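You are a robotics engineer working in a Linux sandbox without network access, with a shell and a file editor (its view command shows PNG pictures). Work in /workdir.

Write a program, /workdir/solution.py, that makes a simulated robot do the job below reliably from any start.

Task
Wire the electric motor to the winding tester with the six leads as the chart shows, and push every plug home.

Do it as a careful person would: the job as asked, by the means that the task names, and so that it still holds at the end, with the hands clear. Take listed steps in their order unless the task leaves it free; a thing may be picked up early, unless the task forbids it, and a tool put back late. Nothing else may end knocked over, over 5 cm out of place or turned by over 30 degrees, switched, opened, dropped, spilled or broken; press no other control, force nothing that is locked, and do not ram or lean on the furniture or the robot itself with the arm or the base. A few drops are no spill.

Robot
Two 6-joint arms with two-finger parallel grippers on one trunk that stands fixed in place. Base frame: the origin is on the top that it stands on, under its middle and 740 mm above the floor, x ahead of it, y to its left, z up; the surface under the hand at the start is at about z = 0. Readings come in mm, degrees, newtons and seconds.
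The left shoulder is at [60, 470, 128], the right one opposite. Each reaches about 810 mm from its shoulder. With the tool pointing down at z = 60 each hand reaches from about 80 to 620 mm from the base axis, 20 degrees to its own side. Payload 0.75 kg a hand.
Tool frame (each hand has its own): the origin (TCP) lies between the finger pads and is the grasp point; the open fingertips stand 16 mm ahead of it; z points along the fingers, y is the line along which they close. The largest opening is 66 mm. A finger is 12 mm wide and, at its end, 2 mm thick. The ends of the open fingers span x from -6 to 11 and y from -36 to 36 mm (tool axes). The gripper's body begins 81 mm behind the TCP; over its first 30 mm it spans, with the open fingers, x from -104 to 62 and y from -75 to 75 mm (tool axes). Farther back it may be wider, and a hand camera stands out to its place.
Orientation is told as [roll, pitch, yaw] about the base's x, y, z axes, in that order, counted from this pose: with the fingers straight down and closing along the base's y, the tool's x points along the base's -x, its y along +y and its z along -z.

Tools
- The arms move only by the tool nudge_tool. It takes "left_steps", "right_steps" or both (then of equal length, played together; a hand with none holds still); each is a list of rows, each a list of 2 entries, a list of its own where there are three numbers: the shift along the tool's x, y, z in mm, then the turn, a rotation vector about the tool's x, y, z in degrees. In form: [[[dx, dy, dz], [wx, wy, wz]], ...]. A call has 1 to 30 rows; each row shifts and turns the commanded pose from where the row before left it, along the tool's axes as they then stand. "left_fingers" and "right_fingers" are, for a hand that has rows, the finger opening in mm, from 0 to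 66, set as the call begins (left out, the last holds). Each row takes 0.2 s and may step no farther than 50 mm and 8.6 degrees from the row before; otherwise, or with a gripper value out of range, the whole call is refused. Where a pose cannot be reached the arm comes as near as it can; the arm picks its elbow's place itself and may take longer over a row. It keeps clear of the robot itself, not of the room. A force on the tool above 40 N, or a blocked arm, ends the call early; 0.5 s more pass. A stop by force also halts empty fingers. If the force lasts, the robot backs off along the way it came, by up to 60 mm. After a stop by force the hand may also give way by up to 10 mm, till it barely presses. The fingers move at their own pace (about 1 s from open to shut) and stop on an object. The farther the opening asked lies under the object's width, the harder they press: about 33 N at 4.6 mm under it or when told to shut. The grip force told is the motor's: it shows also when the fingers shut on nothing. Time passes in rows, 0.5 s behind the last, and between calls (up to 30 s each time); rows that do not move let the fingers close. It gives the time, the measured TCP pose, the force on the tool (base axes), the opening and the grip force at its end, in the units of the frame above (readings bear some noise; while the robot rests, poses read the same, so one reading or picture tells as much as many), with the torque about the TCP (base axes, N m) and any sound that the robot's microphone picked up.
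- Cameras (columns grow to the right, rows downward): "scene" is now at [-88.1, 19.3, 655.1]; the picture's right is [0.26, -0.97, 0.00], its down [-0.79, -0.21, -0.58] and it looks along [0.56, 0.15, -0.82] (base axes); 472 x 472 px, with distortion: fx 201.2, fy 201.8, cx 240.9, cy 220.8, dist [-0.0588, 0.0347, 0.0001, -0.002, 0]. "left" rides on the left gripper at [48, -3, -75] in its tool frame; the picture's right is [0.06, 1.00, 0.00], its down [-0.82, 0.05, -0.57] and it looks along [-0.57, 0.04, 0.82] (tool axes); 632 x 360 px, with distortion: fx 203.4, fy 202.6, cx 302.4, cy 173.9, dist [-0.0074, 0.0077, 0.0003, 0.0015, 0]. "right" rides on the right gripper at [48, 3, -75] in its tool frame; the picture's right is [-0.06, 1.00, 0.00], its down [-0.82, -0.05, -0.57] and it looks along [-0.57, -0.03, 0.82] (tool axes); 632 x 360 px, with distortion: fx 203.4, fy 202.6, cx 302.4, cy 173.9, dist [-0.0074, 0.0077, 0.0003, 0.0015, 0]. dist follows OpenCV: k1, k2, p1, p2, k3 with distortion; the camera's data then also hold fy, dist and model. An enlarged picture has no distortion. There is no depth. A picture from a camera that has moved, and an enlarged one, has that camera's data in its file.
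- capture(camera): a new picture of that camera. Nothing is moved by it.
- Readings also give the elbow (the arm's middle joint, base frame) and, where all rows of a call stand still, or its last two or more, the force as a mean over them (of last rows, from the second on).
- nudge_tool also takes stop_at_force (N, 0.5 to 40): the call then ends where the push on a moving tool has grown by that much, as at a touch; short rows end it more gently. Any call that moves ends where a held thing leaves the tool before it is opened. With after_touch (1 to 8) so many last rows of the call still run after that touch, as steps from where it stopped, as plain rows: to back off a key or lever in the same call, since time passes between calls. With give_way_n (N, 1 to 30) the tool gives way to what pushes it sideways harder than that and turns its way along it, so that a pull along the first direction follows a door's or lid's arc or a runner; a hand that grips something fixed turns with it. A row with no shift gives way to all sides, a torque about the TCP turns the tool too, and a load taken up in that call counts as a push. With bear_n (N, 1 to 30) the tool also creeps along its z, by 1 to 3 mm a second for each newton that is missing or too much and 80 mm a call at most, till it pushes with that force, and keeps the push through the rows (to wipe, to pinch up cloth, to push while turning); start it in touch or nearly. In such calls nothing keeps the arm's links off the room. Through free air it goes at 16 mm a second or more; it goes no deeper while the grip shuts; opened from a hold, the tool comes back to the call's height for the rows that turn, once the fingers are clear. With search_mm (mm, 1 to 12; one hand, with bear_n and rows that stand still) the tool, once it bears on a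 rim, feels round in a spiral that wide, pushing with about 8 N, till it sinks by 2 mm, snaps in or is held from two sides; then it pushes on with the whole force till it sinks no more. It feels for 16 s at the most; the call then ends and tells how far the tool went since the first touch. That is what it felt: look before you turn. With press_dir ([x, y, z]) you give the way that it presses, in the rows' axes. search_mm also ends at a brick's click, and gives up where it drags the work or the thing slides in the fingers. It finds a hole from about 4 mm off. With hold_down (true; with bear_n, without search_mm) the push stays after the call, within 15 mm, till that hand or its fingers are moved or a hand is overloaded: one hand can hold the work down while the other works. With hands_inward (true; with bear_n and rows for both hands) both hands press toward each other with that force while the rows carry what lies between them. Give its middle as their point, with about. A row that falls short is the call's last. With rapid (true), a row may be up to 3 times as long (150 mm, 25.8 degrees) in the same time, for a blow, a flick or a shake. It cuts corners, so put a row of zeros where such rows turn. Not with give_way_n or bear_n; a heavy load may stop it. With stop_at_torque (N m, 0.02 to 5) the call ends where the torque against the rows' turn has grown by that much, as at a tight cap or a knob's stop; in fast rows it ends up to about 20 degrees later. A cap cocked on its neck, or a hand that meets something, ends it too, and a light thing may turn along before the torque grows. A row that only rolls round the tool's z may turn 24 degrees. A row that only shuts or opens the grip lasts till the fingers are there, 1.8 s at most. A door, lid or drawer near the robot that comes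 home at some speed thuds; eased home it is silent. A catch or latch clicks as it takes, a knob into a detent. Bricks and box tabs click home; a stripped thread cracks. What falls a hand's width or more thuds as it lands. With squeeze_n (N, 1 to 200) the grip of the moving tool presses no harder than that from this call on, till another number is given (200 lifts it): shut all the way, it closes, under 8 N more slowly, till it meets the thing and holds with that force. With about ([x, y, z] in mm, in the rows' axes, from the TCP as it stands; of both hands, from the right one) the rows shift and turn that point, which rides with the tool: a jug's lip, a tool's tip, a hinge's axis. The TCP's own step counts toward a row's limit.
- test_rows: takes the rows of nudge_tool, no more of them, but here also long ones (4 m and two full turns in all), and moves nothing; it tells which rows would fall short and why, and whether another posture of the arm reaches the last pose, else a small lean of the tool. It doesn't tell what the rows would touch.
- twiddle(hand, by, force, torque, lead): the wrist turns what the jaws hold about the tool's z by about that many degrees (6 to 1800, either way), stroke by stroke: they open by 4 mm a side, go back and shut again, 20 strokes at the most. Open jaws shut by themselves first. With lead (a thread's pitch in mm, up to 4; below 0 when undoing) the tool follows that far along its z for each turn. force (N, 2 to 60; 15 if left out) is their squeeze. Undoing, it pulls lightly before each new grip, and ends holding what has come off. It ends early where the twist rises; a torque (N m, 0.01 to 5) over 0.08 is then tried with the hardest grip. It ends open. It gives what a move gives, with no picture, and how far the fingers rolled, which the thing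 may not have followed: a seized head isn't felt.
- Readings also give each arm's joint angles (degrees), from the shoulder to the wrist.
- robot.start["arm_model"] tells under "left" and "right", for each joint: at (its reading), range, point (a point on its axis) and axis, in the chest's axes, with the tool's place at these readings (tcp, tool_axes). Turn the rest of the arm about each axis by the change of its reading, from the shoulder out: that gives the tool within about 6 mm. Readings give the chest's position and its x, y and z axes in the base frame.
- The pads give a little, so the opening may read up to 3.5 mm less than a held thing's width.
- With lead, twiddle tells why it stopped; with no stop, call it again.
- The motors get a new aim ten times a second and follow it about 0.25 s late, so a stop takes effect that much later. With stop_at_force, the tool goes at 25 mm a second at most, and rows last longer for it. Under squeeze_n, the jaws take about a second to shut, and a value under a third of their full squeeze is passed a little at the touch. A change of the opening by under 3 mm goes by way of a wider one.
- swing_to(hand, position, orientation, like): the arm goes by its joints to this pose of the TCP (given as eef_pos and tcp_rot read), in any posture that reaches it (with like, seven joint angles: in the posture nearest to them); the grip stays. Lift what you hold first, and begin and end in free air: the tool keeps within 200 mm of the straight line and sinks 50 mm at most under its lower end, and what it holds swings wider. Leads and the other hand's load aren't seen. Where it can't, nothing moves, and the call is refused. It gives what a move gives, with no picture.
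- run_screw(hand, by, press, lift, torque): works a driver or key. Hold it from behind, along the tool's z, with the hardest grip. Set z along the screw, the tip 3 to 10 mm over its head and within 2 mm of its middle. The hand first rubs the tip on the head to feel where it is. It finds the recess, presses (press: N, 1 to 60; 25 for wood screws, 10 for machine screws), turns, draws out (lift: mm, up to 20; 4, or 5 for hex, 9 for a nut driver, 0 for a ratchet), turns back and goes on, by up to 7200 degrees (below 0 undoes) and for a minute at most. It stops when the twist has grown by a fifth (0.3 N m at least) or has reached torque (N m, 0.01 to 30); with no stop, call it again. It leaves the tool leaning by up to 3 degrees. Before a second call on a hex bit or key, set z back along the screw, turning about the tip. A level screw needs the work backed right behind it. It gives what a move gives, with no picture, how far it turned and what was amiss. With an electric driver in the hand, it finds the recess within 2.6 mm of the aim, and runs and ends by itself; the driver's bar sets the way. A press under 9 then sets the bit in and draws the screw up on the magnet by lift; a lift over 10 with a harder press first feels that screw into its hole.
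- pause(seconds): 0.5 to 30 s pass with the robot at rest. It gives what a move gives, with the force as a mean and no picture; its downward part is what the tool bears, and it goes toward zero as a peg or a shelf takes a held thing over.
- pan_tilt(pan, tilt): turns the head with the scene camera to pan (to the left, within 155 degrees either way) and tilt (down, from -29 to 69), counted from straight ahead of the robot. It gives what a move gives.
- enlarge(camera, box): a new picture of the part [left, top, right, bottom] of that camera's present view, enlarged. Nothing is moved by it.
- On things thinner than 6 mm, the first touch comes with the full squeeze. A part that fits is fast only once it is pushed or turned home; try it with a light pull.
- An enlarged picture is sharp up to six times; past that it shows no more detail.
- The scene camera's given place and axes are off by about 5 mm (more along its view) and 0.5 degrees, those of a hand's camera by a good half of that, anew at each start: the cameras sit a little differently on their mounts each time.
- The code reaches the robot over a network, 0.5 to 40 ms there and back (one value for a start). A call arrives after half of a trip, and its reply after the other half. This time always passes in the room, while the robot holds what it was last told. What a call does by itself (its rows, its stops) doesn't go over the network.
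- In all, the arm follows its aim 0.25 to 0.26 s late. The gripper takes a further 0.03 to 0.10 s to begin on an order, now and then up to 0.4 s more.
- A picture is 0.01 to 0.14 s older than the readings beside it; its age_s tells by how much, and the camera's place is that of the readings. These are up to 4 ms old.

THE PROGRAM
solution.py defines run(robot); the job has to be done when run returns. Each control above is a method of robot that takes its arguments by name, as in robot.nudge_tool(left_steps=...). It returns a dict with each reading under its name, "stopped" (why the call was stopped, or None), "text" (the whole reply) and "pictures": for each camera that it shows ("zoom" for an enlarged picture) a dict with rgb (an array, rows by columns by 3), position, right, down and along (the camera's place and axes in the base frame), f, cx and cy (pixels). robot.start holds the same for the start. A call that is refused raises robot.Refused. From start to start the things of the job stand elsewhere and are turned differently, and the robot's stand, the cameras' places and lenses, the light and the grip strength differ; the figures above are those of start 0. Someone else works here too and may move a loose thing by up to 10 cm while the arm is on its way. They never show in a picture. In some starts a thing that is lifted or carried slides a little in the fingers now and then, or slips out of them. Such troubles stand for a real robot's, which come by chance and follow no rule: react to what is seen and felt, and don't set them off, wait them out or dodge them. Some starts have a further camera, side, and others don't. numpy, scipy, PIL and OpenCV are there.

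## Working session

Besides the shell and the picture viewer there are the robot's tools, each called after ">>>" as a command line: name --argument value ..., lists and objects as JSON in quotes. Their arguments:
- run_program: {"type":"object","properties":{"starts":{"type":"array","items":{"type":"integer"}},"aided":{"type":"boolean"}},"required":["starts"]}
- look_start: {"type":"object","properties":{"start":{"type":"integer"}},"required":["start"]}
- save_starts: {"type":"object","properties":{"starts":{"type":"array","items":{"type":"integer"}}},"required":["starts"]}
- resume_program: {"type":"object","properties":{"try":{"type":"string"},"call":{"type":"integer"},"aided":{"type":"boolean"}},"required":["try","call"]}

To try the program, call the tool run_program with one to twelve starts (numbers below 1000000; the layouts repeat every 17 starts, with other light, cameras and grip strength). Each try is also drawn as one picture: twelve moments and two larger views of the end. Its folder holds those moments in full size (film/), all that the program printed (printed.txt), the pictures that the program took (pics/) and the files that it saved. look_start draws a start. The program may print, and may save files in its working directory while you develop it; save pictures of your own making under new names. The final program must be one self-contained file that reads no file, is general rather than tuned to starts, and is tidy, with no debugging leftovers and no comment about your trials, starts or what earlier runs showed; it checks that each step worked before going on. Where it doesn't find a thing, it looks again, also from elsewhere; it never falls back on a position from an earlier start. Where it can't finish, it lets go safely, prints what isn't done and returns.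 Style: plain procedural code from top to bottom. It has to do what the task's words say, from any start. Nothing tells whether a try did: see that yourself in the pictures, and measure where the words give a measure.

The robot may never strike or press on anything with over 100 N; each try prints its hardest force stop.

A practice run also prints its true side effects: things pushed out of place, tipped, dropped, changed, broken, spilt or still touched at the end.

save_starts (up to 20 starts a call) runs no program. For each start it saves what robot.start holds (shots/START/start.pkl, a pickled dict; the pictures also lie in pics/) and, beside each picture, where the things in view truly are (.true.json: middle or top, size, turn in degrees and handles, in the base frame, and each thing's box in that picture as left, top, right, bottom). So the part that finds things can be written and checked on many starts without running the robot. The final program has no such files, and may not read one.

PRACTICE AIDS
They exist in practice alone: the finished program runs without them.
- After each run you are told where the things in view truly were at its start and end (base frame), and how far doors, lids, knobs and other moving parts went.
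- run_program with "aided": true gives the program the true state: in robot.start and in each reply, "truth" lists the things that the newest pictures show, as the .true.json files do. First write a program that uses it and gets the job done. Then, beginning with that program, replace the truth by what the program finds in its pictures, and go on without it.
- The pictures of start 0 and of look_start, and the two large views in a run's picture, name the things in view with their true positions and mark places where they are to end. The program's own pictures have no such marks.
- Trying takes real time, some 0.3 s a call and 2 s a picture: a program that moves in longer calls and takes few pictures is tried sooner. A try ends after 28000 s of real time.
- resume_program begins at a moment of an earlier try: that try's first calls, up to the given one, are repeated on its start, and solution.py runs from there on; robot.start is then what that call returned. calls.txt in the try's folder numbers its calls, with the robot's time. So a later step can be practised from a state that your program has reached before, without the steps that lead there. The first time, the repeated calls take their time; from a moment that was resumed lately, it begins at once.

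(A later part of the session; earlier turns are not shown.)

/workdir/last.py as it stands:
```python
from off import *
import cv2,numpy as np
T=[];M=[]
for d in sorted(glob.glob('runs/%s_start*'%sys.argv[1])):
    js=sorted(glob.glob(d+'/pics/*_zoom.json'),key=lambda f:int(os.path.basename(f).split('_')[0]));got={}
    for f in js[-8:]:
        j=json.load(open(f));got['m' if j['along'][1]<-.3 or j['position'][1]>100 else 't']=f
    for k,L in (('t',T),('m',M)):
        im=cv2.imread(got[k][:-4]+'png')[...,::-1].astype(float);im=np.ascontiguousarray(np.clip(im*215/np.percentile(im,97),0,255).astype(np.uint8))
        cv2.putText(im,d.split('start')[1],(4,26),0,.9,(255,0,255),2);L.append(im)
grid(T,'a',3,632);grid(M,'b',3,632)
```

>>> run_program --starts '[139,141,142,147,149,1003,2008,5006,7014,12359,40012,90013]'

```text
start 139: the program ran to its end; ended at 571 s after 471 calls; force stops 0; side effects: none; picture: runs/051_start139/film.png
truly, at the start (base frame, mm): grey lead middle [190.0, -38.0, 2.0]; grey plug middle [183.0, 243.0, 6.0], turned -180.0 degrees; grey plug middle [197.0, -319.0, 6.0], turned -180.0 degrees; red lead middle [223.0, 66.0, 2.0]; red plug middle [195.0, 346.0, 6.0], turned -175.0 degrees; red plug middle [251.0, -213.0, 6.0], turned -176.0 degrees; brown lead middle [288.0, 12.0, 2.0]; brown plug middle [289.0, 293.0, 6.0], turned 179.0 degrees; brown plug middle [289.0, -269.0, 6.0], turned 179.0 degrees; blue lead middle [328.0, 132.0, 2.0]; blue plug middle [354.0, 412.0, 6.0], turned 174.0 degrees; blue plug middle [303.0, -148.0, 6.0], turned 174.0 degrees; black lead middle [354.0, -38.0, 2.0]; black plug middle [352.0, 243.0, 6.0], turned 179.0 degrees; black plug middle [358.0, -319.0, 6.0], turned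 179.0 degrees; yellow lead middle [409.0, -60.0, 2.0]
truly, at the end (base frame, mm): grey lead middle [408.0, -6.0, 104.0]; grey plug middle [494.0, 103.0, 159.0], turned -70.0 degrees; grey plug middle [439.0, -161.0, 45.0], turned -91.0 degrees; red lead middle [414.0, 77.0, 88.0]; red plug middle [540.0, 142.0, 159.0], turned -70.0 degrees; red plug middle [441.0, -50.0, 45.0], turned -91.0 degrees; brown lead middle [417.0, 24.0, 158.0]; brown plug middle [493.0, 179.0, 159.0], turned -115.0 degrees; brown plug middle [442.0, -13.0, 45.0], turned -92.0 degrees; blue lead middle [426.0, -2.0, 119.0]; blue plug middle [539.0, 180.0, 159.0], turned -25.0 degrees; blue plug middle [438.0, -198.0, 45.0], turned -92.0 degrees; black lead middle [395.0, 21.0, 85.0]; black plug middle [494.0, 141.0, 159.0], turned -24.0 degrees; black plug middle [440.0, -87.0, 45.0], turned -92.0 degrees; yellow lead middle [426.0, -2.0, 85.0]
All six leads are plugged home at both ends.

start 141: the program ran to its end; ended at 663 s after 528 calls; force stops 0; side effects: none; picture: runs/051_start141/film.png
truly, at the start (base frame, mm): grey lead middle [162.0, -29.0, 2.0]; grey plug middle [185.0, 251.0, 6.0], turned 174.0 degrees; grey plug middle [139.0, -309.0, 6.0], turned 174.0 degrees; red lead middle [247.0, 121.0, 2.0]; red plug middle [231.0, 401.0, 6.0], turned -178.0 degrees; red plug middle [264.0, -160.0, 6.0], turned -178.0 degrees; brown lead middle [283.0, 38.0, 2.0]; brown plug middle [279.0, 319.0, 6.0], turned 180.0 degrees; brown plug middle [288.0, -243.0, 6.0], turned 180.0 degrees; blue lead middle [320.0, 79.0, 2.0]; blue plug middle [319.0, 360.0, 6.0], turned 179.0 degrees; blue plug middle [323.0, -202.0, 6.0], turned 179.0 degrees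; black lead middle [336.0, -6.0, 2.0]; black plug middle [342.0, 275.0, 6.0], turned 178.0 degrees; black plug middle [330.0, -287.0, 6.0], turned 178.0 degrees; yellow lead middle [420.0, 75.0, 2.0]
truly, at the end (base frame, mm): grey lead middle [372.0, -16.0, 113.0]; grey plug middle [481.0, 133.0, 159.0], turned -79.0 degrees; grey plug middle [401.0, -130.0, 45.0], turned -92.0 degrees; red lead middle [463.0, 19.0, 160.0]; red plug middle [532.0, 164.0, 159.0], turned -35.0 degrees; red plug middle [406.0, -19.0, 45.0], turned -93.0 degrees; brown lead middle [428.0, 57.0, 179.0]; brown plug middle [492.0, 208.0, 159.0], turned -123.0 degrees; brown plug middle [408.0, 18.0, 45.0], turned -93.0 degrees; blue lead middle [406.0, 27.0, 124.0]; blue plug middle [537.0, 201.0, 159.0], turned -33.0 degrees; blue plug middle [400.0, -167.0, 45.0], turned -95.0 degrees; black lead middle [378.0, 66.0, 83.0]; black plug middle [486.0, 170.0, 159.0], turned -33.0 degrees; black plug middle [405.0, -56.0, 45.0], turned -94.0 degrees; yellow lead middle [441.0, 29.0, 93.0]
All six leads are plugged home at both ends.

start 142: the program ran to its end; ended at 592 s after 498 calls; force stops 0; side effects: none; picture: runs/051_start142/film.png
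truly, at the start (base frame, mm): grey lead middle [165.0, -97.0, 3.0]; grey plug middle [136.0, 181.0, 6.0], turned -177.0 degrees; grey plug middle [206.0, -374.0, 6.0], turned -175.0 degrees; red lead middle [169.0, 21.0, 4.0]; red plug middle [132.0, 297.0, 6.0], turned -175.0 degrees; red plug middle [196.0, -254.0, 6.0], turned -121.0 degrees; brown lead middle [179.0, 6.0, 3.0]; brown plug middle [227.0, 282.0, 6.0], turned 169.0 degrees; brown plug middle [131.0, -269.0, 6.0], turned 171.0 degrees; blue lead middle [271.0, 75.0, 4.0]; blue plug middle [270.0, 355.0, 6.0], turned 180.0 degrees; blue plug middle [279.0, -205.0, 6.0], turned -172.0 degrees; black lead middle [274.0, -13.0, 2.0]; black plug middle [289.0, 267.0, 6.0], turned 178.0 degrees; black plug middle [261.0, -293.0, 6.0], turned 179.0 degrees; yellow lead middle [317.0, -16.0, 2.0]
truly, at the end (base frame, mm): grey lead middle [332.0, 22.0, 97.0]; grey plug middle [427.0, 134.0, 159.0], turned 109.0 degrees; grey plug middle [366.0, -126.0, 45.0], turned -91.0 degrees; red lead middle [339.0, 109.0, 100.0]; red plug middle [473.0, 172.0, 159.0], turned -71.0 degrees; red plug middle [365.0, -15.0, 45.0], turned -90.0 degrees; brown lead middle [413.0, 100.0, 163.0]; brown plug middle [428.0, 210.0, 159.0], turned -70.0 degrees; brown plug middle [366.0, 22.0, 45.0], turned 90.0 degrees; blue lead middle [360.0, 32.0, 118.0]; blue plug middle [473.0, 209.0, 159.0], turned -25.0 degrees; blue plug middle [365.0, -162.0, 45.0], turned -91.0 degrees; black lead middle [327.0, 55.0, 101.0]; black plug middle [427.0, 172.0, 159.0], turned 19.0 degrees; black plug middle [366.0, -52.0, 45.0], turned -90.0 degrees; yellow lead middle [355.0, 35.0, 85.0]
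All six leads are plugged home at both ends.

start 147: the program ran to its end; ended at 584 s after 481 calls; force stops 0; side effects: none; picture: runs/051_start147/film.png
truly, at the start (base frame, mm): grey lead middle [208.0, -96.0, 2.0]; grey plug middle [209.0, 186.0, 6.0], turned 179.0 degrees; grey plug middle [208.0, -376.0, 6.0], turned 178.0 degrees; red lead middle [228.0, 42.0, 2.0]; red plug middle [216.0, 323.0, 6.0], turned -179.0 degrees; red plug middle [240.0, -239.0, 6.0], turned -180.0 degrees; brown lead middle [266.0, -60.0, 4.0]; brown plug middle [315.0, 214.0, 6.0], turned 167.0 degrees; brown plug middle [243.0, -338.0, 6.0], turned 174.0 degrees; blue lead middle [272.0, 29.0, 3.0]; blue plug middle [280.0, 307.0, 6.0], turned 169.0 degrees; blue plug middle [276.0, -250.0, 6.0], turned -108.0 degrees; black lead middle [330.0, -8.0, 2.0]; black plug middle [328.0, 273.0, 6.0], turned -177.0 degrees; black plug middle [317.0, -289.0, 6.0], turned 175.0 degrees; yellow lead middle [364.0, 100.0, 2.0]
truly, at the end (base frame, mm): grey lead middle [397.0, 17.0, 96.0]; grey plug middle [468.0, 128.0, 159.0], turned -70.0 degrees; grey plug middle [421.0, -151.0, 45.0], turned -91.0 degrees; red lead middle [387.0, 76.0, 88.0]; red plug middle [514.0, 166.0, 159.0], turned -72.0 degrees; red plug middle [422.0, -40.0, 45.0], turned -90.0 degrees; brown lead middle [397.0, 34.0, 142.0]; brown plug middle [468.0, 204.0, 159.0], turned -71.0 degrees; brown plug middle [422.0, -3.0, 45.0], turned -92.0 degrees; blue lead middle [410.0, 11.0, 127.0]; blue plug middle [514.0, 204.0, 159.0], turned -70.0 degrees; blue plug middle [421.0, -187.0, 45.0], turned -92.0 degrees; black lead middle [391.0, 48.0, 81.0]; black plug middle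 [468.0, 166.0, 159.0], turned 19.0 degrees; black plug middle [422.0, -77.0, 45.0], turned -91.0 degrees; yellow lead middle [399.0, 26.0, 83.0]
All six leads are plugged home at both ends.

start 149: the program ran to its end; ended at 757 s after 629 calls; force stops 0; side effects: none; picture: runs/051_start149/film.png
truly, at the start (base frame, mm): grey lead middle [198.0, 2.0, 3.0]; grey plug middle [150.0, 267.0, 6.0], turned 173.0 degrees; grey plug middle [238.0, -262.0, 6.0], turned 163.0 degrees; red lead middle [196.0, 74.0, 2.0]; red plug middle [203.0, 354.0, 6.0], turned 178.0 degrees; red plug middle [189.0, -207.0, 6.0], turned 178.0 degrees; brown lead middle [280.0, 69.0, 2.0]; brown plug middle [281.0, 350.0, 6.0], turned 178.0 degrees; brown plug middle [279.0, -212.0, 6.0], turned 178.0 degrees; blue lead middle [316.0, 135.0, 2.0]; blue plug middle [311.0, 416.0, 6.0], turned -180.0 degrees; blue plug middle [322.0, -146.0, 6.0], turned -180.0 degrees; black lead middle [363.0, 4.0, 2.0]; black plug middle [404.0, 282.0, 6.0], turned 170.0 degrees; black plug middle [322.0, -274.0, 6.0], turned 170.0 degrees; yellow lead middle [443.0, 190.0, 2.0]
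truly, at the end (base frame, mm): grey lead middle [403.0, 72.0, 92.0]; grey plug middle [490.0, 183.0, 159.0], turned -71.0 degrees; grey plug middle [419.0, -78.0, 45.0], turned -100.0 degrees; red lead middle [401.0, 161.0, 92.0]; red plug middle [536.0, 221.0, 159.0], turned -71.0 degrees; red plug middle [437.0, 32.0, 45.0], turned -99.0 degrees; brown lead middle [386.0, 121.0, 118.0]; brown plug middle [490.0, 259.0, 159.0], turned -71.0 degrees; brown plug middle [444.0, 68.0, 45.0], turned -100.0 degrees; blue lead middle [415.0, 87.0, 105.0]; blue plug middle [536.0, 259.0, 160.0], turned -25.0 degrees; blue plug middle [414.0, -114.0, 45.0], turned -101.0 degrees; black lead middle [382.0, 114.0, 90.0]; black plug middle [490.0, 221.0, 159.0], turned -27.0 degrees; black plug middle [432.0, -5.0, 45.0], turned -100.0 degrees; yellow lead middle [416.0, 97.0, 82.0]
All six leads are plugged home at both ends.

start 1003: the program ran to its end; ended at 729 s after 585 calls; force stops 0; side effects: none; picture: runs/051_start1003/film.png
truly, at the start (base frame, mm): grey lead middle [173.0, 109.0, 2.0]; grey plug middle [213.0, 387.0, 6.0], turned 171.0 degrees; grey plug middle [134.0, -169.0, 6.0], turned 170.0 degrees; red lead middle [219.0, 118.0, 2.0]; red plug middle [248.0, 397.0, 6.0], turned 173.0 degrees; red plug middle [190.0, -162.0, 6.0], turned 173.0 degrees; brown lead middle [284.0, 126.0, 2.0]; brown plug middle [293.0, 407.0, 6.0], turned 177.0 degrees; brown plug middle [277.0, -155.0, 6.0], turned 177.0 degrees; blue lead middle [324.0, 240.0, 2.0]; blue plug middle [337.0, 521.0, 6.0], turned 177.0 degrees; blue plug middle [314.0, -41.0, 6.0], turned 177.0 degrees; black lead middle [393.0, 23.0, 2.0]; black plug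 middle [358.0, 302.0, 6.0], turned -174.0 degrees; black plug middle [428.0, -256.0, 6.0], turned -174.0 degrees; yellow lead middle [438.0, 172.0, 3.0]
truly, at the end (base frame, mm): grey lead middle [418.0, 103.0, 107.0]; grey plug middle [484.0, 231.0, 159.0], turned -29.0 degrees; grey plug middle [411.0, -41.0, 45.0], turned -93.0 degrees; red lead middle [396.0, 199.0, 97.0]; red plug middle [532.0, 267.0, 159.0], turned -73.0 degrees; red plug middle [417.0, 70.0, 45.0], turned -93.0 degrees; brown lead middle [415.0, 149.0, 159.0]; brown plug middle [488.0, 307.0, 159.0], turned -74.0 degrees; brown plug middle [419.0, 107.0, 45.0], turned -94.0 degrees; blue lead middle [419.0, 121.0, 124.0]; blue plug middle [534.0, 304.0, 159.0], turned -28.0 degrees; blue plug middle [409.0, -78.0, 45.0], turned -94.0 degrees; black lead middle [394.0, 154.0, 77.0]; black plug middle [486.0, 269.0, 159.0], turned -33.0 degrees; black plug middle [415.0, 33.0, 45.0], turned -94.0 degrees; yellow lead middle [406.0, 132.0, 81.0]
All six leads are plugged home at both ends.

start 2008: the program ran to its end; ended at 695 s after 564 calls; force stops 0; side effects: none; picture: runs/051_start2008/film.png
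truly, at the start (base frame, mm): grey lead middle [193.0, 131.0, 2.0]; grey plug middle [179.0, 412.0, 6.0], turned -178.0 degrees; grey plug middle [208.0, -149.0, 6.0], turned -178.0 degrees; red lead middle [239.0, 149.0, 2.0]; red plug middle [239.0, 430.0, 6.0], turned 179.0 degrees; red plug middle [240.0, -132.0, 6.0], turned 179.0 degrees; brown lead middle [284.0, 59.0, 2.0]; brown plug middle [286.0, 340.0, 6.0], turned 178.0 degrees; brown plug middle [283.0, -222.0, 6.0], turned 178.0 degrees; blue lead middle [317.0, 197.0, 2.0]; blue plug middle [322.0, 478.0, 6.0], turned 178.0 degrees; blue plug middle [314.0, -84.0, 6.0], turned 178.0 degrees; black lead middle [331.0, 75.0, 2.0]; black plug middle [344.0, 356.0, 6.0], turned 176.0 degrees; black plug middle [318.0, -206.0, 6.0], turned 176.0 degrees; yellow lead middle [433.0, 171.0, 3.0]
truly, at the end (base frame, mm): grey lead middle [356.0, 109.0, 98.0]; grey plug middle [458.0, 234.0, 159.0], turned -66.0 degrees; grey plug middle [418.0, -32.0, 45.0], turned -93.0 degrees; red lead middle [376.0, 197.0, 90.0]; red plug middle [503.0, 273.0, 159.0], turned -67.0 degrees; red plug middle [422.0, 79.0, 45.0], turned -92.0 degrees; brown lead middle [383.0, 159.0, 100.0]; brown plug middle [456.0, 310.0, 159.0], turned 66.0 degrees; brown plug middle [423.0, 116.0, 45.0], turned -93.0 degrees; blue lead middle [404.0, 129.0, 112.0]; blue plug middle [502.0, 311.0, 160.0], turned -25.0 degrees; blue plug middle [416.0, -69.0, 45.0], turned -93.0 degrees; black lead middle [360.0, 157.0, 91.0]; black plug middle [457.0, 272.0, 159.0], turned -28.0 degrees; black plug middle [421.0, 42.0, 45.0], turned -93.0 degrees; yellow lead middle [384.0, 143.0, 82.0]
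All six leads are plugged home at both ends.

start 5006: the program ran to its end; ended at 671 s after 551 calls; force stops 0; side effects: none; picture: runs/051_start5006/film.png
truly, at the start (base frame, mm): grey lead middle [174.0, -64.0, 2.0]; grey plug middle [109.0, 209.0, 6.0], turned -168.0 degrees; grey plug middle [239.0, -337.0, 6.0], turned -168.0 degrees; red lead middle [244.0, 78.0, 3.0]; red plug middle [245.0, 358.0, 6.0], turned 178.0 degrees; red plug middle [224.0, -201.0, 6.0], turned 174.0 degrees; brown lead middle [231.0, -21.0, 2.0]; brown plug middle [175.0, 252.0, 6.0], turned -173.0 degrees; brown plug middle [286.0, -295.0, 6.0], turned -173.0 degrees; blue lead middle [312.0, 94.0, 2.0]; blue plug middle [316.0, 375.0, 6.0], turned 178.0 degrees; blue plug middle [309.0, -187.0, 6.0], turned 178.0 degrees; black lead middle [353.0, 48.0, 2.0]; black plug middle [350.0, 329.0, 6.0], turned 179.0 degrees; black plug middle [356.0, -233.0, 6.0], turned 179.0 degrees; yellow lead middle [429.0, 51.0, 2.0]
truly, at the end (base frame, mm): grey lead middle [414.0, -5.0, 112.0]; grey plug middle [482.0, 128.0, 159.0], turned -69.0 degrees; grey plug middle [439.0, -154.0, 45.0], turned -87.0 degrees; red lead middle [418.0, 88.0, 115.0]; red plug middle [532.0, 161.0, 159.0], turned -76.0 degrees; red plug middle [433.0, -43.0, 45.0], turned -88.0 degrees; brown lead middle [449.0, 48.0, 187.0]; brown plug middle [490.0, 203.0, 159.0], turned -76.0 degrees; brown plug middle [431.0, -6.0, 45.0], turned -87.0 degrees; blue lead middle [424.0, 10.0, 127.0]; blue plug middle [535.0, 198.0, 159.0], turned -31.0 degrees; blue plug middle [441.0, -190.0, 45.0], turned -88.0 degrees; black lead middle [381.0, 44.0, 90.0]; black plug middle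 [486.0, 166.0, 160.0], turned -31.0 degrees; black plug middle [436.0, -80.0, 45.0], turned -88.0 degrees; yellow lead middle [410.0, 18.0, 84.0]
All six leads are plugged home at both ends.

start 7014: the program ran to its end; ended at 737 s after 586 calls; force stops 0; side effects: none; picture: runs/051_start7014/film.png
truly, at the start (base frame, mm): grey lead middle [210.0, 33.0, 2.0]; grey plug middle [198.0, 314.0, 6.0], turned -178.0 degrees; grey plug middle [223.0, -248.0, 6.0], turned -178.0 degrees; red lead middle [176.0, -2.0, 3.0]; red plug middle [246.0, 268.0, 6.0], turned 170.0 degrees; red plug middle [149.0, -277.0, 6.0], turned -178.0 degrees; brown lead middle [270.0, 8.0, 2.0]; brown plug middle [285.0, 289.0, 6.0], turned 176.0 degrees; brown plug middle [257.0, -272.0, 6.0], turned 176.0 degrees; blue lead middle [311.0, 76.0, 2.0]; blue plug middle [320.0, 356.0, 6.0], turned 179.0 degrees; blue plug middle [291.0, -204.0, 6.0], turned 173.0 degrees; black lead middle [334.0, -34.0, 2.0]; black plug middle [336.0, 245.0, 6.0], turned -174.0 degrees; black plug middle [315.0, -313.0, 6.0], turned 176.0 degrees; yellow lead middle [464.0, 142.0, 2.0]
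truly, at the end (base frame, mm): grey lead middle [380.0, -2.0, 108.0]; grey plug middle [487.0, 135.0, 159.0], turned -76.0 degrees; grey plug middle [444.0, -140.0, 45.0], turned -86.0 degrees; red lead middle [437.0, 67.0, 114.0]; red plug middle [535.0, 170.0, 159.0], turned 174.0 degrees; red plug middle [437.0, -29.0, 45.0], turned -87.0 degrees; brown lead middle [402.0, 58.0, 137.0]; brown plug middle [493.0, 211.0, 159.0], turned -29.0 degrees; brown plug middle [433.0, 8.0, 45.0], turned -86.0 degrees; blue lead middle [430.0, 20.0, 122.0]; blue plug middle [538.0, 207.0, 159.0], turned -30.0 degrees; blue plug middle [445.0, -176.0, 45.0], turned -88.0 degrees; black lead middle [391.0, 54.0, 86.0]; black plug middle [490.0, 173.0, 159.0], turned -30.0 degrees; black plug middle [438.0, -66.0, 45.0], turned -87.0 degrees; yellow lead middle [417.0, 31.0, 83.0]
All six leads are plugged home at both ends.

start 12359: the program ran to its end; ended at 678 s after 532 calls; force stops 0; side effects: none; picture: runs/051_start12359/film.png
truly, at the start (base frame, mm): grey lead middle [173.0, 109.0, 2.0]; grey plug middle [213.0, 387.0, 6.0], turned 171.0 degrees; grey plug middle [134.0, -169.0, 6.0], turned 170.0 degrees; red lead middle [219.0, 118.0, 2.0]; red plug middle [248.0, 397.0, 6.0], turned 173.0 degrees; red plug middle [190.0, -162.0, 6.0], turned 173.0 degrees; brown lead middle [284.0, 126.0, 2.0]; brown plug middle [293.0, 407.0, 6.0], turned 177.0 degrees; brown plug middle [277.0, -155.0, 6.0], turned 177.0 degrees; blue lead middle [324.0, 240.0, 2.0]; blue plug middle [337.0, 521.0, 6.0], turned 177.0 degrees; blue plug middle [314.0, -41.0, 6.0], turned 177.0 degrees; black lead middle [393.0, 23.0, 2.0]; black plug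 middle [358.0, 302.0, 6.0], turned -174.0 degrees; black plug middle [428.0, -256.0, 6.0], turned -174.0 degrees; yellow lead middle [438.0, 172.0, 3.0]
truly, at the end (base frame, mm): grey lead middle [406.0, 109.0, 102.0]; grey plug middle [484.0, 231.0, 159.0], turned -70.0 degrees; grey plug middle [411.0, -41.0, 45.0], turned -93.0 degrees; red lead middle [396.0, 192.0, 95.0]; red plug middle [532.0, 267.0, 159.0], turned -73.0 degrees; red plug middle [417.0, 70.0, 45.0], turned -94.0 degrees; brown lead middle [399.0, 150.0, 132.0]; brown plug middle [488.0, 307.0, 159.0], turned -27.0 degrees; brown plug middle [420.0, 107.0, 45.0], turned -94.0 degrees; blue lead middle [417.0, 121.0, 128.0]; blue plug middle [534.0, 305.0, 159.0], turned -28.0 degrees; blue plug middle [408.0, -77.0, 45.0], turned -95.0 degrees; black lead middle [401.0, 151.0, 77.0]; black plug middle [486.0, 269.0, 159.0], turned -32.0 degrees; black plug middle [415.0, 33.0, 45.0], turned -94.0 degrees; yellow lead middle [417.0, 126.0, 82.0]
All six leads are plugged home at both ends.

start 40012: the program ran to its end; ended at 609 s after 514 calls; force stops 0; side effects: none; picture: runs/051_start40012/film.png
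truly, at the start (base frame, mm): grey lead middle [208.0, -96.0, 2.0]; grey plug middle [209.0, 186.0, 6.0], turned 179.0 degrees; grey plug middle [208.0, -376.0, 6.0], turned 178.0 degrees; red lead middle [228.0, 42.0, 2.0]; red plug middle [216.0, 323.0, 6.0], turned -179.0 degrees; red plug middle [240.0, -239.0, 6.0], turned -180.0 degrees; brown lead middle [266.0, -60.0, 4.0]; brown plug middle [315.0, 214.0, 6.0], turned 167.0 degrees; brown plug middle [243.0, -338.0, 6.0], turned 174.0 degrees; blue lead middle [272.0, 29.0, 3.0]; blue plug middle [280.0, 307.0, 6.0], turned 169.0 degrees; blue plug middle [276.0, -250.0, 6.0], turned -108.0 degrees; black lead middle [330.0, -8.0, 2.0]; black plug middle [328.0, 273.0, 6.0], turned -177.0 degrees; black plug middle [317.0, -289.0, 6.0], turned 175.0 degrees; yellow lead middle [364.0, 100.0, 2.0]
truly, at the end (base frame, mm): grey lead middle [390.0, 19.0, 95.0]; grey plug middle [468.0, 128.0, 159.0], turned -70.0 degrees; grey plug middle [421.0, -151.0, 45.0], turned -91.0 degrees; red lead middle [389.0, 85.0, 86.0]; red plug middle [514.0, 166.0, 159.0], turned -71.0 degrees; red plug middle [422.0, -40.0, 45.0], turned -90.0 degrees; brown lead middle [398.0, 37.0, 139.0]; brown plug middle [468.0, 204.0, 159.0], turned -26.0 degrees; brown plug middle [422.0, -3.0, 45.0], turned -92.0 degrees; blue lead middle [409.0, 12.0, 124.0]; blue plug middle [514.0, 203.0, 159.0], turned -64.0 degrees; blue plug middle [421.0, -187.0, 45.0], turned -91.0 degrees; black lead middle [377.0, 52.0, 81.0]; black plug middle [468.0, 166.0, 159.0], turned -26.0 degrees; black plug middle [422.0, -77.0, 45.0], turned -91.0 degrees; yellow lead middle [400.0, 23.0, 84.0]
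All six leads are plugged home at both ends.

start 90013: the program ran to its end; ended at 759 s after 602 calls; force stops 0; side effects: none; picture: runs/051_start90013/film.png
truly, at the start (base frame, mm): grey lead middle [111.0, -11.0, 2.0]; grey plug middle [149.0, 268.0, 6.0], turned 171.0 degrees; grey plug middle [72.0, -289.0, 6.0], turned 171.0 degrees; red lead middle [199.0, 97.0, 2.0]; red plug middle [197.0, 378.0, 6.0], turned 179.0 degrees; red plug middle [201.0, -184.0, 6.0], turned 179.0 degrees; brown lead middle [238.0, 62.0, 2.0]; brown plug middle [239.0, 343.0, 6.0], turned 179.0 degrees; brown plug middle [239.0, -219.0, 6.0], turned 179.0 degrees; blue lead middle [267.0, 125.0, 2.0]; blue plug middle [267.0, 406.0, 6.0], turned 179.0 degrees; blue plug middle [269.0, -156.0, 6.0], turned 179.0 degrees; black lead middle [297.0, 28.0, 2.0]; black plug middle [297.0, 309.0, 6.0], turned 179.0 degrees; black plug middle [298.0, -253.0, 6.0], turned 179.0 degrees; yellow lead middle [366.0, 91.0, 2.0]
truly, at the end (base frame, mm): grey lead middle [326.0, 21.0, 90.0]; grey plug middle [407.0, 164.0, 159.0], turned -24.0 degrees; grey plug middle [371.0, -110.0, 45.0], turned -94.0 degrees; red lead middle [331.0, 127.0, 89.0]; red plug middle [451.0, 204.0, 159.0], turned -68.0 degrees; red plug middle [378.0, 1.0, 45.0], turned -94.0 degrees; brown lead middle [347.0, 80.0, 147.0]; brown plug middle [404.0, 240.0, 159.0], turned -113.0 degrees; brown plug middle [381.0, 38.0, 45.0], turned -95.0 degrees; blue lead middle [351.0, 54.0, 125.0]; blue plug middle [449.0, 242.0, 159.0], turned -23.0 degrees; blue plug middle [369.0, -146.0, 45.0], turned -94.0 degrees; black lead middle [314.0, 86.0, 85.0]; black plug middle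 [405.0, 202.0, 159.0], turned -44.0 degrees; black plug middle [376.0, -36.0, 45.0], turned -95.0 degrees; yellow lead middle [350.0, 78.0, 88.0]
All six leads are plugged home at both ends.
```

```bash
cd /workdir && cmp solution.py final_v050.py && echo same && wc -l solution.py && python last.py 051 && ls -la v/a.png v/b.png
```

```text
same
1447 solution.py
-rw-r--r-- 1 agent agent 4327548 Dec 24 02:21 v/a.png
-rw-r--r-- 1 agent agent 4383596 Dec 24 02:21 v/b.png
```

```bash
cd /workdir && sed -n 1,420p solution.py
```

```text
"""Wire the motor to the winding tester. Lengths are in mm, angles in degrees.

Both arms are first calibrated on the socket faces of the two devices. The right arm then plugs each lead into the
tester and the left arm plugs its other end into the motor. Every plug is measured in the fingers before it is pushed
in, and is looked at afterwards.
"""
from itertools import islice, product

import cv2
import numpy as np
from scipy.optimize import least_squares

UP = np.array([0., 0., 1.])
JOINTS = [0, 1, 3, 4, 5, 6]
LEAN = 11.31                           # of the upper arm when the shoulder reads zero
CAMERA = np.array([48., 0., -75.])     # tool frame
TIP = np.array([9.6, 0., 16.])         # leading corner of the fingertips, tool frame


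# ---------------------------------------------------------------- geometry

def unit(v):
    return np.asarray(v, float) / np.linalg.norm(v)


def score_of(trial):
    return trial[0]


def turn(vector):
    return cv2.Rodrigues(np.radians(np.asarray(vector, float)))[0]


def turn_of(matrix):
    return np.degrees(cv2.Rodrigues(matrix)[0].ravel())


def about_y(angle):
    c, s = np.cos(np.radians(angle)), np.sin(np.radians(angle))
    return np.array([[c, 0, s], [0, 1, 0], [-s, 0, c]])


def about_z(angle):
    c, s = np.cos(np.radians(angle)), np.sin(np.radians(angle))
    return np.array([[c, -s, 0], [s, c, 0], [0, 0, 1]])


def heading(v):
    return np.degrees(np.arctan2(v[1], v[0]))


def turn_onto(a, b):
    """The least turn that brings one direction onto another."""
    axis = np.cross(a, b)
    return turn(axis * np.degrees(np.arctan2(np.linalg.norm(axis), a @ b)) / (np.linalg.norm(axis) + 1e-12))


def tool_axes(yaw, tilt, lean=0.):
    """Fingers down, tilted forward along the heading yaw and leant about that heading."""
    return about_z(yaw) @ turn([lean, 0, 0]) @ about_y(180 - tilt)


def links(arm, q):
    """The tool's place and axes, and a point on and the direction of each joint's axis."""
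    upper, fore, hand = arm["lengths"]
    a = about_z(q[0])
    b = a @ about_y(q[1] + q[2])
    c = b @ about_z(q[3])
    axes = c @ about_y(q[4]) @ about_z(q[5])
    elbow = arm["shoulder"] + upper * (a @ about_y(q[1] + LEAN))[:, 2]
    wrist = elbow + fore * b[:, 2]
    return (wrist + hand * axes[:, 2], axes,
            np.array([arm["shoulder"], arm["shoulder"], elbow, wrist, wrist, wrist]),
            np.array([a[:, 2], a[:, 1], a[:, 1], b[:, 2], c[:, 1], axes[:, 2]]))


def forward(arm, q):
    return links(arm, q)[:2]


def postures(arm, place, axes):
    """The joint angles that give a pose, whatever the joints' ranges."""
    upper, fore, hand = arm["lengths"]
    d = place - hand * axes[:, 2] - arm["shoulder"]
    r = np.linalg.norm(d)
    if not 60 < r < upper + fore - 0.1:
        return []
    slope = np.degrees(np.arctan2(np.hypot(d[0], d[1]), d[2]))
    first = slope - np.degrees(np.arccos((upper**2 + r**2 - fore**2) / (2 * upper * r))) - LEAN
    second = slope + np.degrees(np.arccos((fore**2 + r**2 - upper**2) / (2 * fore * r)))
    w = (about_z(heading(d)) @ about_y(second)).T @ axes
    return [np.array([heading(d), first, second - first, heading(s * w[:2, 2]),
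                      s * np.degrees(np.arccos(np.clip(w[2, 2], -1, 1))),
                      heading([-s * w[2, 0], s * w[2, 1]])]) for s in (1, -1)]


def nearest_posture(arm, place, axes, near):
    found = [near + (q - near + 180) % 360 - 180 for q in postures(arm, place, axes)]
    return min(found, key=lambda q: np.abs(q - near).sum(), default=None)


def joint_room(arm, q):
    """How far a true posture stays from the joints' ends and from a stretched wrist."""
    read = q - arm["offset"]
    return min((read - arm["range"][:, 0]).min(), (arm["range"][:, 1] - read).min(), q[4] - 15)


def inverse(arm, place, axes, room=3.):
    found = postures(arm, place, axes)
    if not found:
        return None
    q = (found[0] - arm["offset"] + 180) % 360 - 180 + arm["offset"]
    return q if joint_room(arm, q) >= room else None


# ---------------------------------------------------------------- the arms

def make_arm(robot, name):
    model = robot.start["arm_model"][name]
    points = np.array(model["point"]) + robot.start["chest position"]
    ends = [points[1], points[3], points[5], np.add(model["tcp"], robot.start["chest position"])]
    side = 1 if name == "left" else -1
    arm = dict(robot=robot, name=name, side=side, shoulder=points[1],
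               lengths=np.round(np.linalg.norm(np.diff(ends, axis=0), axis=1)),
               range=np.array(model["range"])[JOINTS], signs=np.array([-side, 1, 1, -side, 1, -side]),
               offset=np.zeros(6), mount=np.zeros(6), heard="")
    take_readings(arm, robot.start)
    arm["aim"] = aim_for(arm, arm["read"], 0)
    return arm


def take_readings(arm, reply):
    name = arm["name"]
    roll, pitch, yaw = reply[name + "_tcp_rot"]
    arm["read pose"] = (np.array(reply[name + "_eef_pos"]),
                        about_z(yaw) @ about_y(pitch) @ turn([roll, 0, 0]) @ about_y(180))
    angles = np.array(reply[name + "_joint angles"])[JOINTS] * arm["signs"]
    finer = nearest_posture(arm, *arm["read pose"], angles)
    arm["read"] = angles if finer is None or np.abs(finer - angles).max() > 2 else finer
    arm["force"] = np.array(reply[name + "_ft_force"])
    arm["width"] = reply[name + "_grip_width"]
    arm["heard"] += str(reply.get("heard", ""))


def posture(arm):
    return arm["read"] + arm["offset"]


def pose(arm):
    return forward(arm, posture(arm))


def friction_band(arm, q):
    """By how much the aim must lead each joint, moving down and moving up, against sag and friction."""
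    _, axes, points, _ = links(arm, q)
    middles = np.array([points[1:3].mean(0), points[2:4].mean(0), points[3] + 85 * axes[:, 2]])
    load = (middles - points[1]) @ about_z(q[0])[:, 0] @ [0.0078, 0.0078, 0.0088]
    return (np.array([-0.15, -0.28 - 0.28 * load, -0.74, -0.12, -0.2, -0.15]),
            np.array([0.15, 0.33 - 0.08 * load, -0.02, 0.12, 0.2, 0.15]))


def aim_for(arm, q, step):
    """The aim that leaves the arm in the true posture q after a step of its joints."""
    down, up = friction_band(arm, q)
    return q - arm["offset"] + (up + down) / 2 + np.clip(step / 0.05, -1, 1) * (up - down) / 2


def rows_through(arm, aims):
    """Rows that carry the commanded pose through these joint aims."""
    rows = []
    for a, b in zip([arm["aim"]] + aims, aims):
        count = 1
        while True:
            poses = [forward(arm, a + (b - a) * i / count) for i in range(count + 1)]
            steps = np.array([[one[1].T @ (two[0] - one[0]), turn_of(one[1].T @ two[1])]
                              for one, two in zip(poses, poses[1:])])
            if (np.linalg.norm(steps, axis=2) < [49, 8.4]).all():
                break
            count += 1
        rows += steps.tolist()
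    return rows


def send(arm, aims, fingers=None, rest=0, **options):
    """Move through joint aims. Tells whether the call ran to its end."""
    rows = rows_through(arm, aims) + [[[0, 0, 0], [0, 0, 0]]] * rest
    if fingers is not None:
        options[arm["name"] + "_fingers"] = fingers
    for i in range(0, len(rows), 30):
        reply = arm["robot"].nudge_tool(**{arm["name"] + "_steps": rows[i:i + 30]}, **options)
        take_readings(arm, reply)
        if reply["stopped"]:
            arm["aim"] = arm["read"].copy()
            return False
    arm["aim"] = aims[-1] if aims else arm["aim"]
    return True


def follow(arm, path, fingers=None, rest=0, free=True, **options):
    """Move through true postures. A miss in free air tells how far the aim is off what it is taken for."""
    aims = [aim_for(arm, q, q - last) for last, q in zip([posture(arm)] + path, path)]
    if not send(arm, aims, fingers, rest, **options):
        return False
    if free:
        arm["aim"] = arm["aim"] - 0.75 * np.clip(path[-1] - posture(arm), -2, 2)
    return True


def ease(arm):
    """Stop pressing, and stay in place."""
    send(arm, [aim_for(arm, posture(arm), 0)])


# ---------------------------------------------------------------- pictures

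def camera_of(arm, q, on_tool):
    """The hand camera's true place and axes in a true posture."""
    place, axes = forward(arm, q)
    return dict(at=place + axes @ (on_tool["at"] + arm["mount"][:3]),
                axes=axes @ turn(arm["mount"][3:]) @ on_tool["axes"])


def camera_on_tool(arm, shot):
    place, axes = arm["read pose"]
    u, _, v = np.linalg.svd(np.c_[shot["right"], shot["down"], shot["along"]])
    return dict(at=axes.T @ (shot["position"] - place), axes=axes.T @ u @ v,
                f=shot["f"], middle=np.array([shot["cx"], shot["cy"]]))


def project(pic, points):
    c = (points - pic["at"]) @ pic["axes"]
    return c[..., :2] / np.maximum(c[..., 2:], 1.) * pic["f"] + pic["middle"]


def scale_at(pic, point):
    return pic["f"] / max((point - pic["at"]) @ pic["axes"][:, 2], 1.)


def picture(arm, target, half_width):
    """An enlarged picture that shows half_width to either side of a place."""
    view = dict(arm["lens"], **camera_of(arm, posture(arm), arm["lens"]))
    size = arm["frame"]
    half = np.clip(half_width * scale_at(view, target), size[0] / 12, size[0] / 2) * size / size[0]
    middle = np.clip(project(view, target), half, size - half)
    box = [int(v) for v in np.r_[middle - half, middle + half]]
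    shot = arm["robot"].enlarge(camera=arm["name"], box=box)["pictures"]["zoom"]
    lens = dict(camera_on_tool(arm, shot), at=arm["lens"]["at"], axes=arm["lens"]["axes"])
    return dict(lens, **camera_of(arm, posture(arm), lens), image=shot["rgb"].astype(np.float32))


def normals_to(directions):
    return np.c_[-directions[:, 1], directions[:, 0]] / (np.linalg.norm(directions, axis=1)[:, None] + 1e-9)


def sample(image, pixels, fill):
    pixels = pixels.astype(np.float32)
    return cv2.remap(image, pixels[..., 0], pixels[..., 1], cv2.INTER_LINEAR, borderValue=(fill,) * 3)


def plane_view(pic, middle, right, down, size, scale, image=None):
    """The picture laid onto a plane, and the place of its first pixel."""
    width, height = int(size[0] * scale), int(size[1] * scale)
    corner = middle - (right * (width - 1) + down * (height - 1)) / 2 / scale
    lens = np.array([[pic["f"], 0, pic["middle"][0]], [0, pic["f"], pic["middle"][1]], [0, 0, 1]])
    mapping = lens @ pic["axes"].T @ np.c_[right / scale, down / scale, corner - pic["at"]]
    return cv2.warpPerspective(pic["image"] if image is None else image, mapping, (width, height),
                               flags=cv2.INTER_LINEAR | cv2.WARP_INVERSE_MAP), corner


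def find_edges(pic, pixels, normals, gap, reach, contrast):
    """Offsets along the outward normals to edges whose log(inside / outside) is like contrast."""
    n, g = int(np.ceil(2 * reach)), max(2, round(2 * gap))
    t = np.arange(-n - 2 * g, n + 2 * g + 1) / 2
    lines = sample(pic["image"], pixels[:, None] + normals[:, None] * t[:, None], -1e6)
    lines = cv2.blur(lines, (g | 1, 1))
    inside, outside = lines[:, g:-3 * g], lines[:, 3 * g:-g]
    ratio = np.log(np.maximum(inside, 0) + 8) - np.log(np.maximum(outside, 0) + 8)
    size = np.linalg.norm(contrast, axis=1)[:, None]
    along = np.einsum("ijk,ik->ij", ratio, contrast) / size
    across = np.sqrt(np.maximum((ratio**2).sum(2) - along**2, 0))
    alike = ((np.minimum(inside, outside).min(2) >= 0) & (along > 0.35 * size)
             & (along < 1.7 * size + 0.1) & (across < 0.12 + 0.3 * along))
    slope = np.einsum("ijk,ik->ij", lines[:, 2 * g - 1:-2 * g - 1] - lines[:, 2 * g + 1:1 - 2 * g], contrast)
    score = np.where(alike, slope * np.exp(-0.5 * (t[2 * g:-2 * g] / reach)**2), 0)
    best, rows = np.clip(score.argmax(1), 1, 2 * n - 1), np.arange(len(pixels))
    a, b, c = slope[rows, best - 1], slope[rows, best], slope[rows, best + 1]
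    found = (score[rows, best] > 0) & (b >= 0.97 * np.maximum(a, c))
    return t[best + 2 * g] + 0.25 * np.clip((a - c) / np.minimum(a - 2 * b + c, -1e-6), -2, 2), found


def pose_step(pic, points, normals, offsets, found, pivot, tolerance, stiffness, pull):
    """The shift and turn about pivot that best bring model points onto their edges, and which agree."""
    pixels = project(pic, points)
    moves = list(np.eye(3)) + [np.radians(np.cross(e, points - pivot)) for e in np.eye(3)]
    slopes = np.array([((project(pic, points + m / 100) - pixels) * normals).sum(1) * 100 for m in moves]).T
    step = np.zeros(6)
    for width in tolerance * np.array([4, 2, 1, 1]):
        weights = found / (1 + ((offsets - slopes @ step) / width)**2)**2
        step = np.linalg.solve(slopes.T @ (slopes * weights[:, None]) + stiffness,
                               slopes.T @ (weights * offsets) + stiffness @ pull)
    return step, found & (np.abs(offsets - slopes @ step) < tolerance)


def fit_outline(pic, outline, place, axes, reaches, stiffness):
    """Fit a model's edges (points, directions with the inside on their left, contrasts) to a picture."""
    points, directions, contrast = outline
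    total = np.zeros(6)
    for reach in reaches:
        world, scale = place + points @ axes.T, scale_at(pic, place)
        pixels = project(pic, world)
        normals = normals_to(project(pic, world + 0.1 * directions @ axes.T) - pixels)
        offsets, found = find_edges(pic, pixels, normals, max(1.5, 0.6 * scale), max(2, reach * scale), contrast)
        step, agree = pose_step(pic, world, normals, offsets, found, place, max(0.7, reach * scale / 4),
                                np.diag(np.repeat(stiffness, 3)), -total)
        place, axes, total = place + step[:3], turn(step[3:]) @ axes, total + step
    return place, axes, agree


# ---------------------------------------------------------------- the two faces with sockets

# A face's axes are right, up and out; its colours are as seen in plain light. Its views are given as distance, tilt
# and yaw, its rolls are the sides from which a hand may hold a plug, push is the most force for one.
TESTER = dict(name="tester", labels="1 2 3 4 5 6".split(), label_at=25, radius=12., border=(-114, 114, -35, 59),
              sockets=np.array([[37. * (i - 2.5), 0, 0] for i in range(6)]),
              axes=np.array([[0., 0, -1], [-1, 0, 0], [0, 1, 0]]), height=43., unrest=(0.5, 0.3, 0.3),
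              ground=(125, 125, 113), rim=(45, 70, 90),
              discs=[(78, 48, 35), (128, 28, 25), (32, 32, 32), (138, 112, 18), (97, 100, 103), (28, 55, 108)],
              far=(450, 35, 40), views=[(270, 38, 15), (300, 45, -15), (330, 30, 40)],
              rolls=(-15, -22, -8, -30, 0, -38, 10, -45), push=16, droop=0.5, plugged={}, home=set())
MOTOR = dict(name="motor", labels="W2 U2 V2 U1 V1 W1".split(), label_at=-19, radius=8.5, border=(-58, 58, -56, 40),
             sockets=np.array([[u, v, 0.] for v in (23, -23) for u in (-38, 0, 38)]),
             axes=np.array([[0., 1, 0], [-1, 0, 0], [0, 0, 1]]), height=146., unrest=(0.7, 0.7, 2),
             ground=(205, 203, 180), rim=(75, 110, 135), discs=[(48, 52, 52)] * 6,
             far=(400, 25, -45), views=[(220, 25, -60), (230, 30, -10), (260, 10, -85)],
             rolls=(110, 120, 100, 130, 90, 140, 200, 190, 210, 160, 170), push=28, droop=0.2, plugged={}, home=set())


def face_template(face, scale):
    left, right, bottom, top = face["border"]
    image = np.full((4 * (top - bottom + 8), 4 * (right - left + 8), 3), face["rim"], np.uint8)
    image[16:-16, 16:-16] = face["ground"]
    for (u, v, _), colour, label in zip(face["sockets"], face["discs"], face["labels"]):
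        x, y = int(4 * (u - left + 4)), int(4 * (top - v + 4))
        cv2.circle(image, (x, y), int(4 * face["radius"]), colour, -1)
        (width, height), _ = cv2.getTextSize(label, 0, 2.4, 8)
        cv2.putText(image, label, (x - width // 2, y - 4 * face["label_at"] + height // 2 - 3), 0, 2.4, (40,) * 3, 8)
    image = cv2.resize(image.astype(np.float32), None, fx=scale / 4, fy=scale / 4, interpolation=cv2.INTER_AREA)
    return cv2.GaussianBlur(image, (0, 0), 1.5 * scale)


def circle_outline(middle, radius, contrast, count=36):
    a = np.arange(count) * 2 * np.pi / count
    ring = np.c_[np.cos(a), np.sin(a), 0 * a]
    return middle + radius * ring, np.cross(UP, ring), np.tile(contrast, (count, 1))


def line_outline(start, end, contrast, count=24):
    return (np.linspace(start, end, count + 2)[1:-1], np.tile(unit(np.subtract(end, start)), (count, 1)),
            np.tile(contrast, (count, 1)))


def joined(outlines):
    return [np.vstack(part) for part in zip(*outlines)]


def face_outline(face):
    left, right, bottom, top = face["border"]
    corners = [(left, bottom, 0), (left, top, 0), (right, top, 0), (right, bottom, 0)]
    return joined([circle_outline(socket, face["radius"], np.log(np.divide(colour, face["ground"])))
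                   for socket, colour in zip(face["sockets"], face["discs"])]
                  + [line_outline(corners[i - 1], corners[i], np.log(np.divide(face["rim"], face["ground"])))
                     for i in range(4)])


def find_face(pic, face, guess, needed=0.7, spread=30):
    """Search for a face round a guessed place. Gives its place and axes, or None."""
    scale, trials = 0.4, []
    template = face_template(face, scale)
    image = cv2.GaussianBlur(pic["image"], (0, 0), 1.2 * scale_at(pic, guess))
    for yaw in range(-spread, spread + 1, 6):
        axes = about_z(yaw) @ face.get("turned", face["axes"])
        for far in 1.05**np.arange(-7, 8):
            view, corner = plane_view(pic, pic["at"] + (guess - pic["at"]) * far, axes[:, 0], -axes[:, 1],
                                      (520, 380), scale, image)
            _, score, _, (x, y) = cv2.minMaxLoc(cv2.matchTemplate(view, template, cv2.TM_CCOEFF_NORMED))
            shift = [x / scale + 4 - face["border"][0], -y / scale - 4 - face["border"][3], 0]
            trials.append((score, corner + axes @ shift, axes))
    for _, place, axes in sorted(trials, key=score_of, reverse=True)[:6]:
        place, axes, agree = fit_outline(pic, face_outline(face), place, axes, (6, 6, 4, 3, 2, 1.2, 1.2), (0.01, 0.05))
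        if agree.mean() > needed:
            return place, axes
    return None


# ---------------------------------------------------------------- calibration

def face_marks(face, place, axes):
    left, right, bottom, top = face["border"]
    corners = [(u, v, 0) for u in (left, right) for v in (bottom, top)]
    return place + np.vstack([face["sockets"], corners]) @ axes.T


def sighting(arm, pic, face, place, axes):
    """What a picture of a face tells: the pixels of its marks in one posture."""
    return dict(arm=arm, face=face, read=arm["read"].copy(), f=pic["f"], middle=pic["middle"],
                pixels=project(pic, face_marks(face, place, axes)))


def sighting_miss(seen, wobble=0.):
    arm, face = seen["arm"], seen["face"]
    view = dict(seen, **camera_of(arm, seen["read"] + arm["offset"] + wobble, arm["lens"]))
    return (project(view, face_marks(face, face["place"], face["turned"])) - seen["pixels"]).ravel()


def calibrate(arms, sightings):
    """Fit the joints' offsets, the cameras' mounts and the faces' poses to all sightings.
    Gives how far these disagree, as a multiple of what is to be expected."""
    weights = []
    for seen in sightings:
        slopes = np.array([sighting_miss(seen, w) - sighting_miss(seen)
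```

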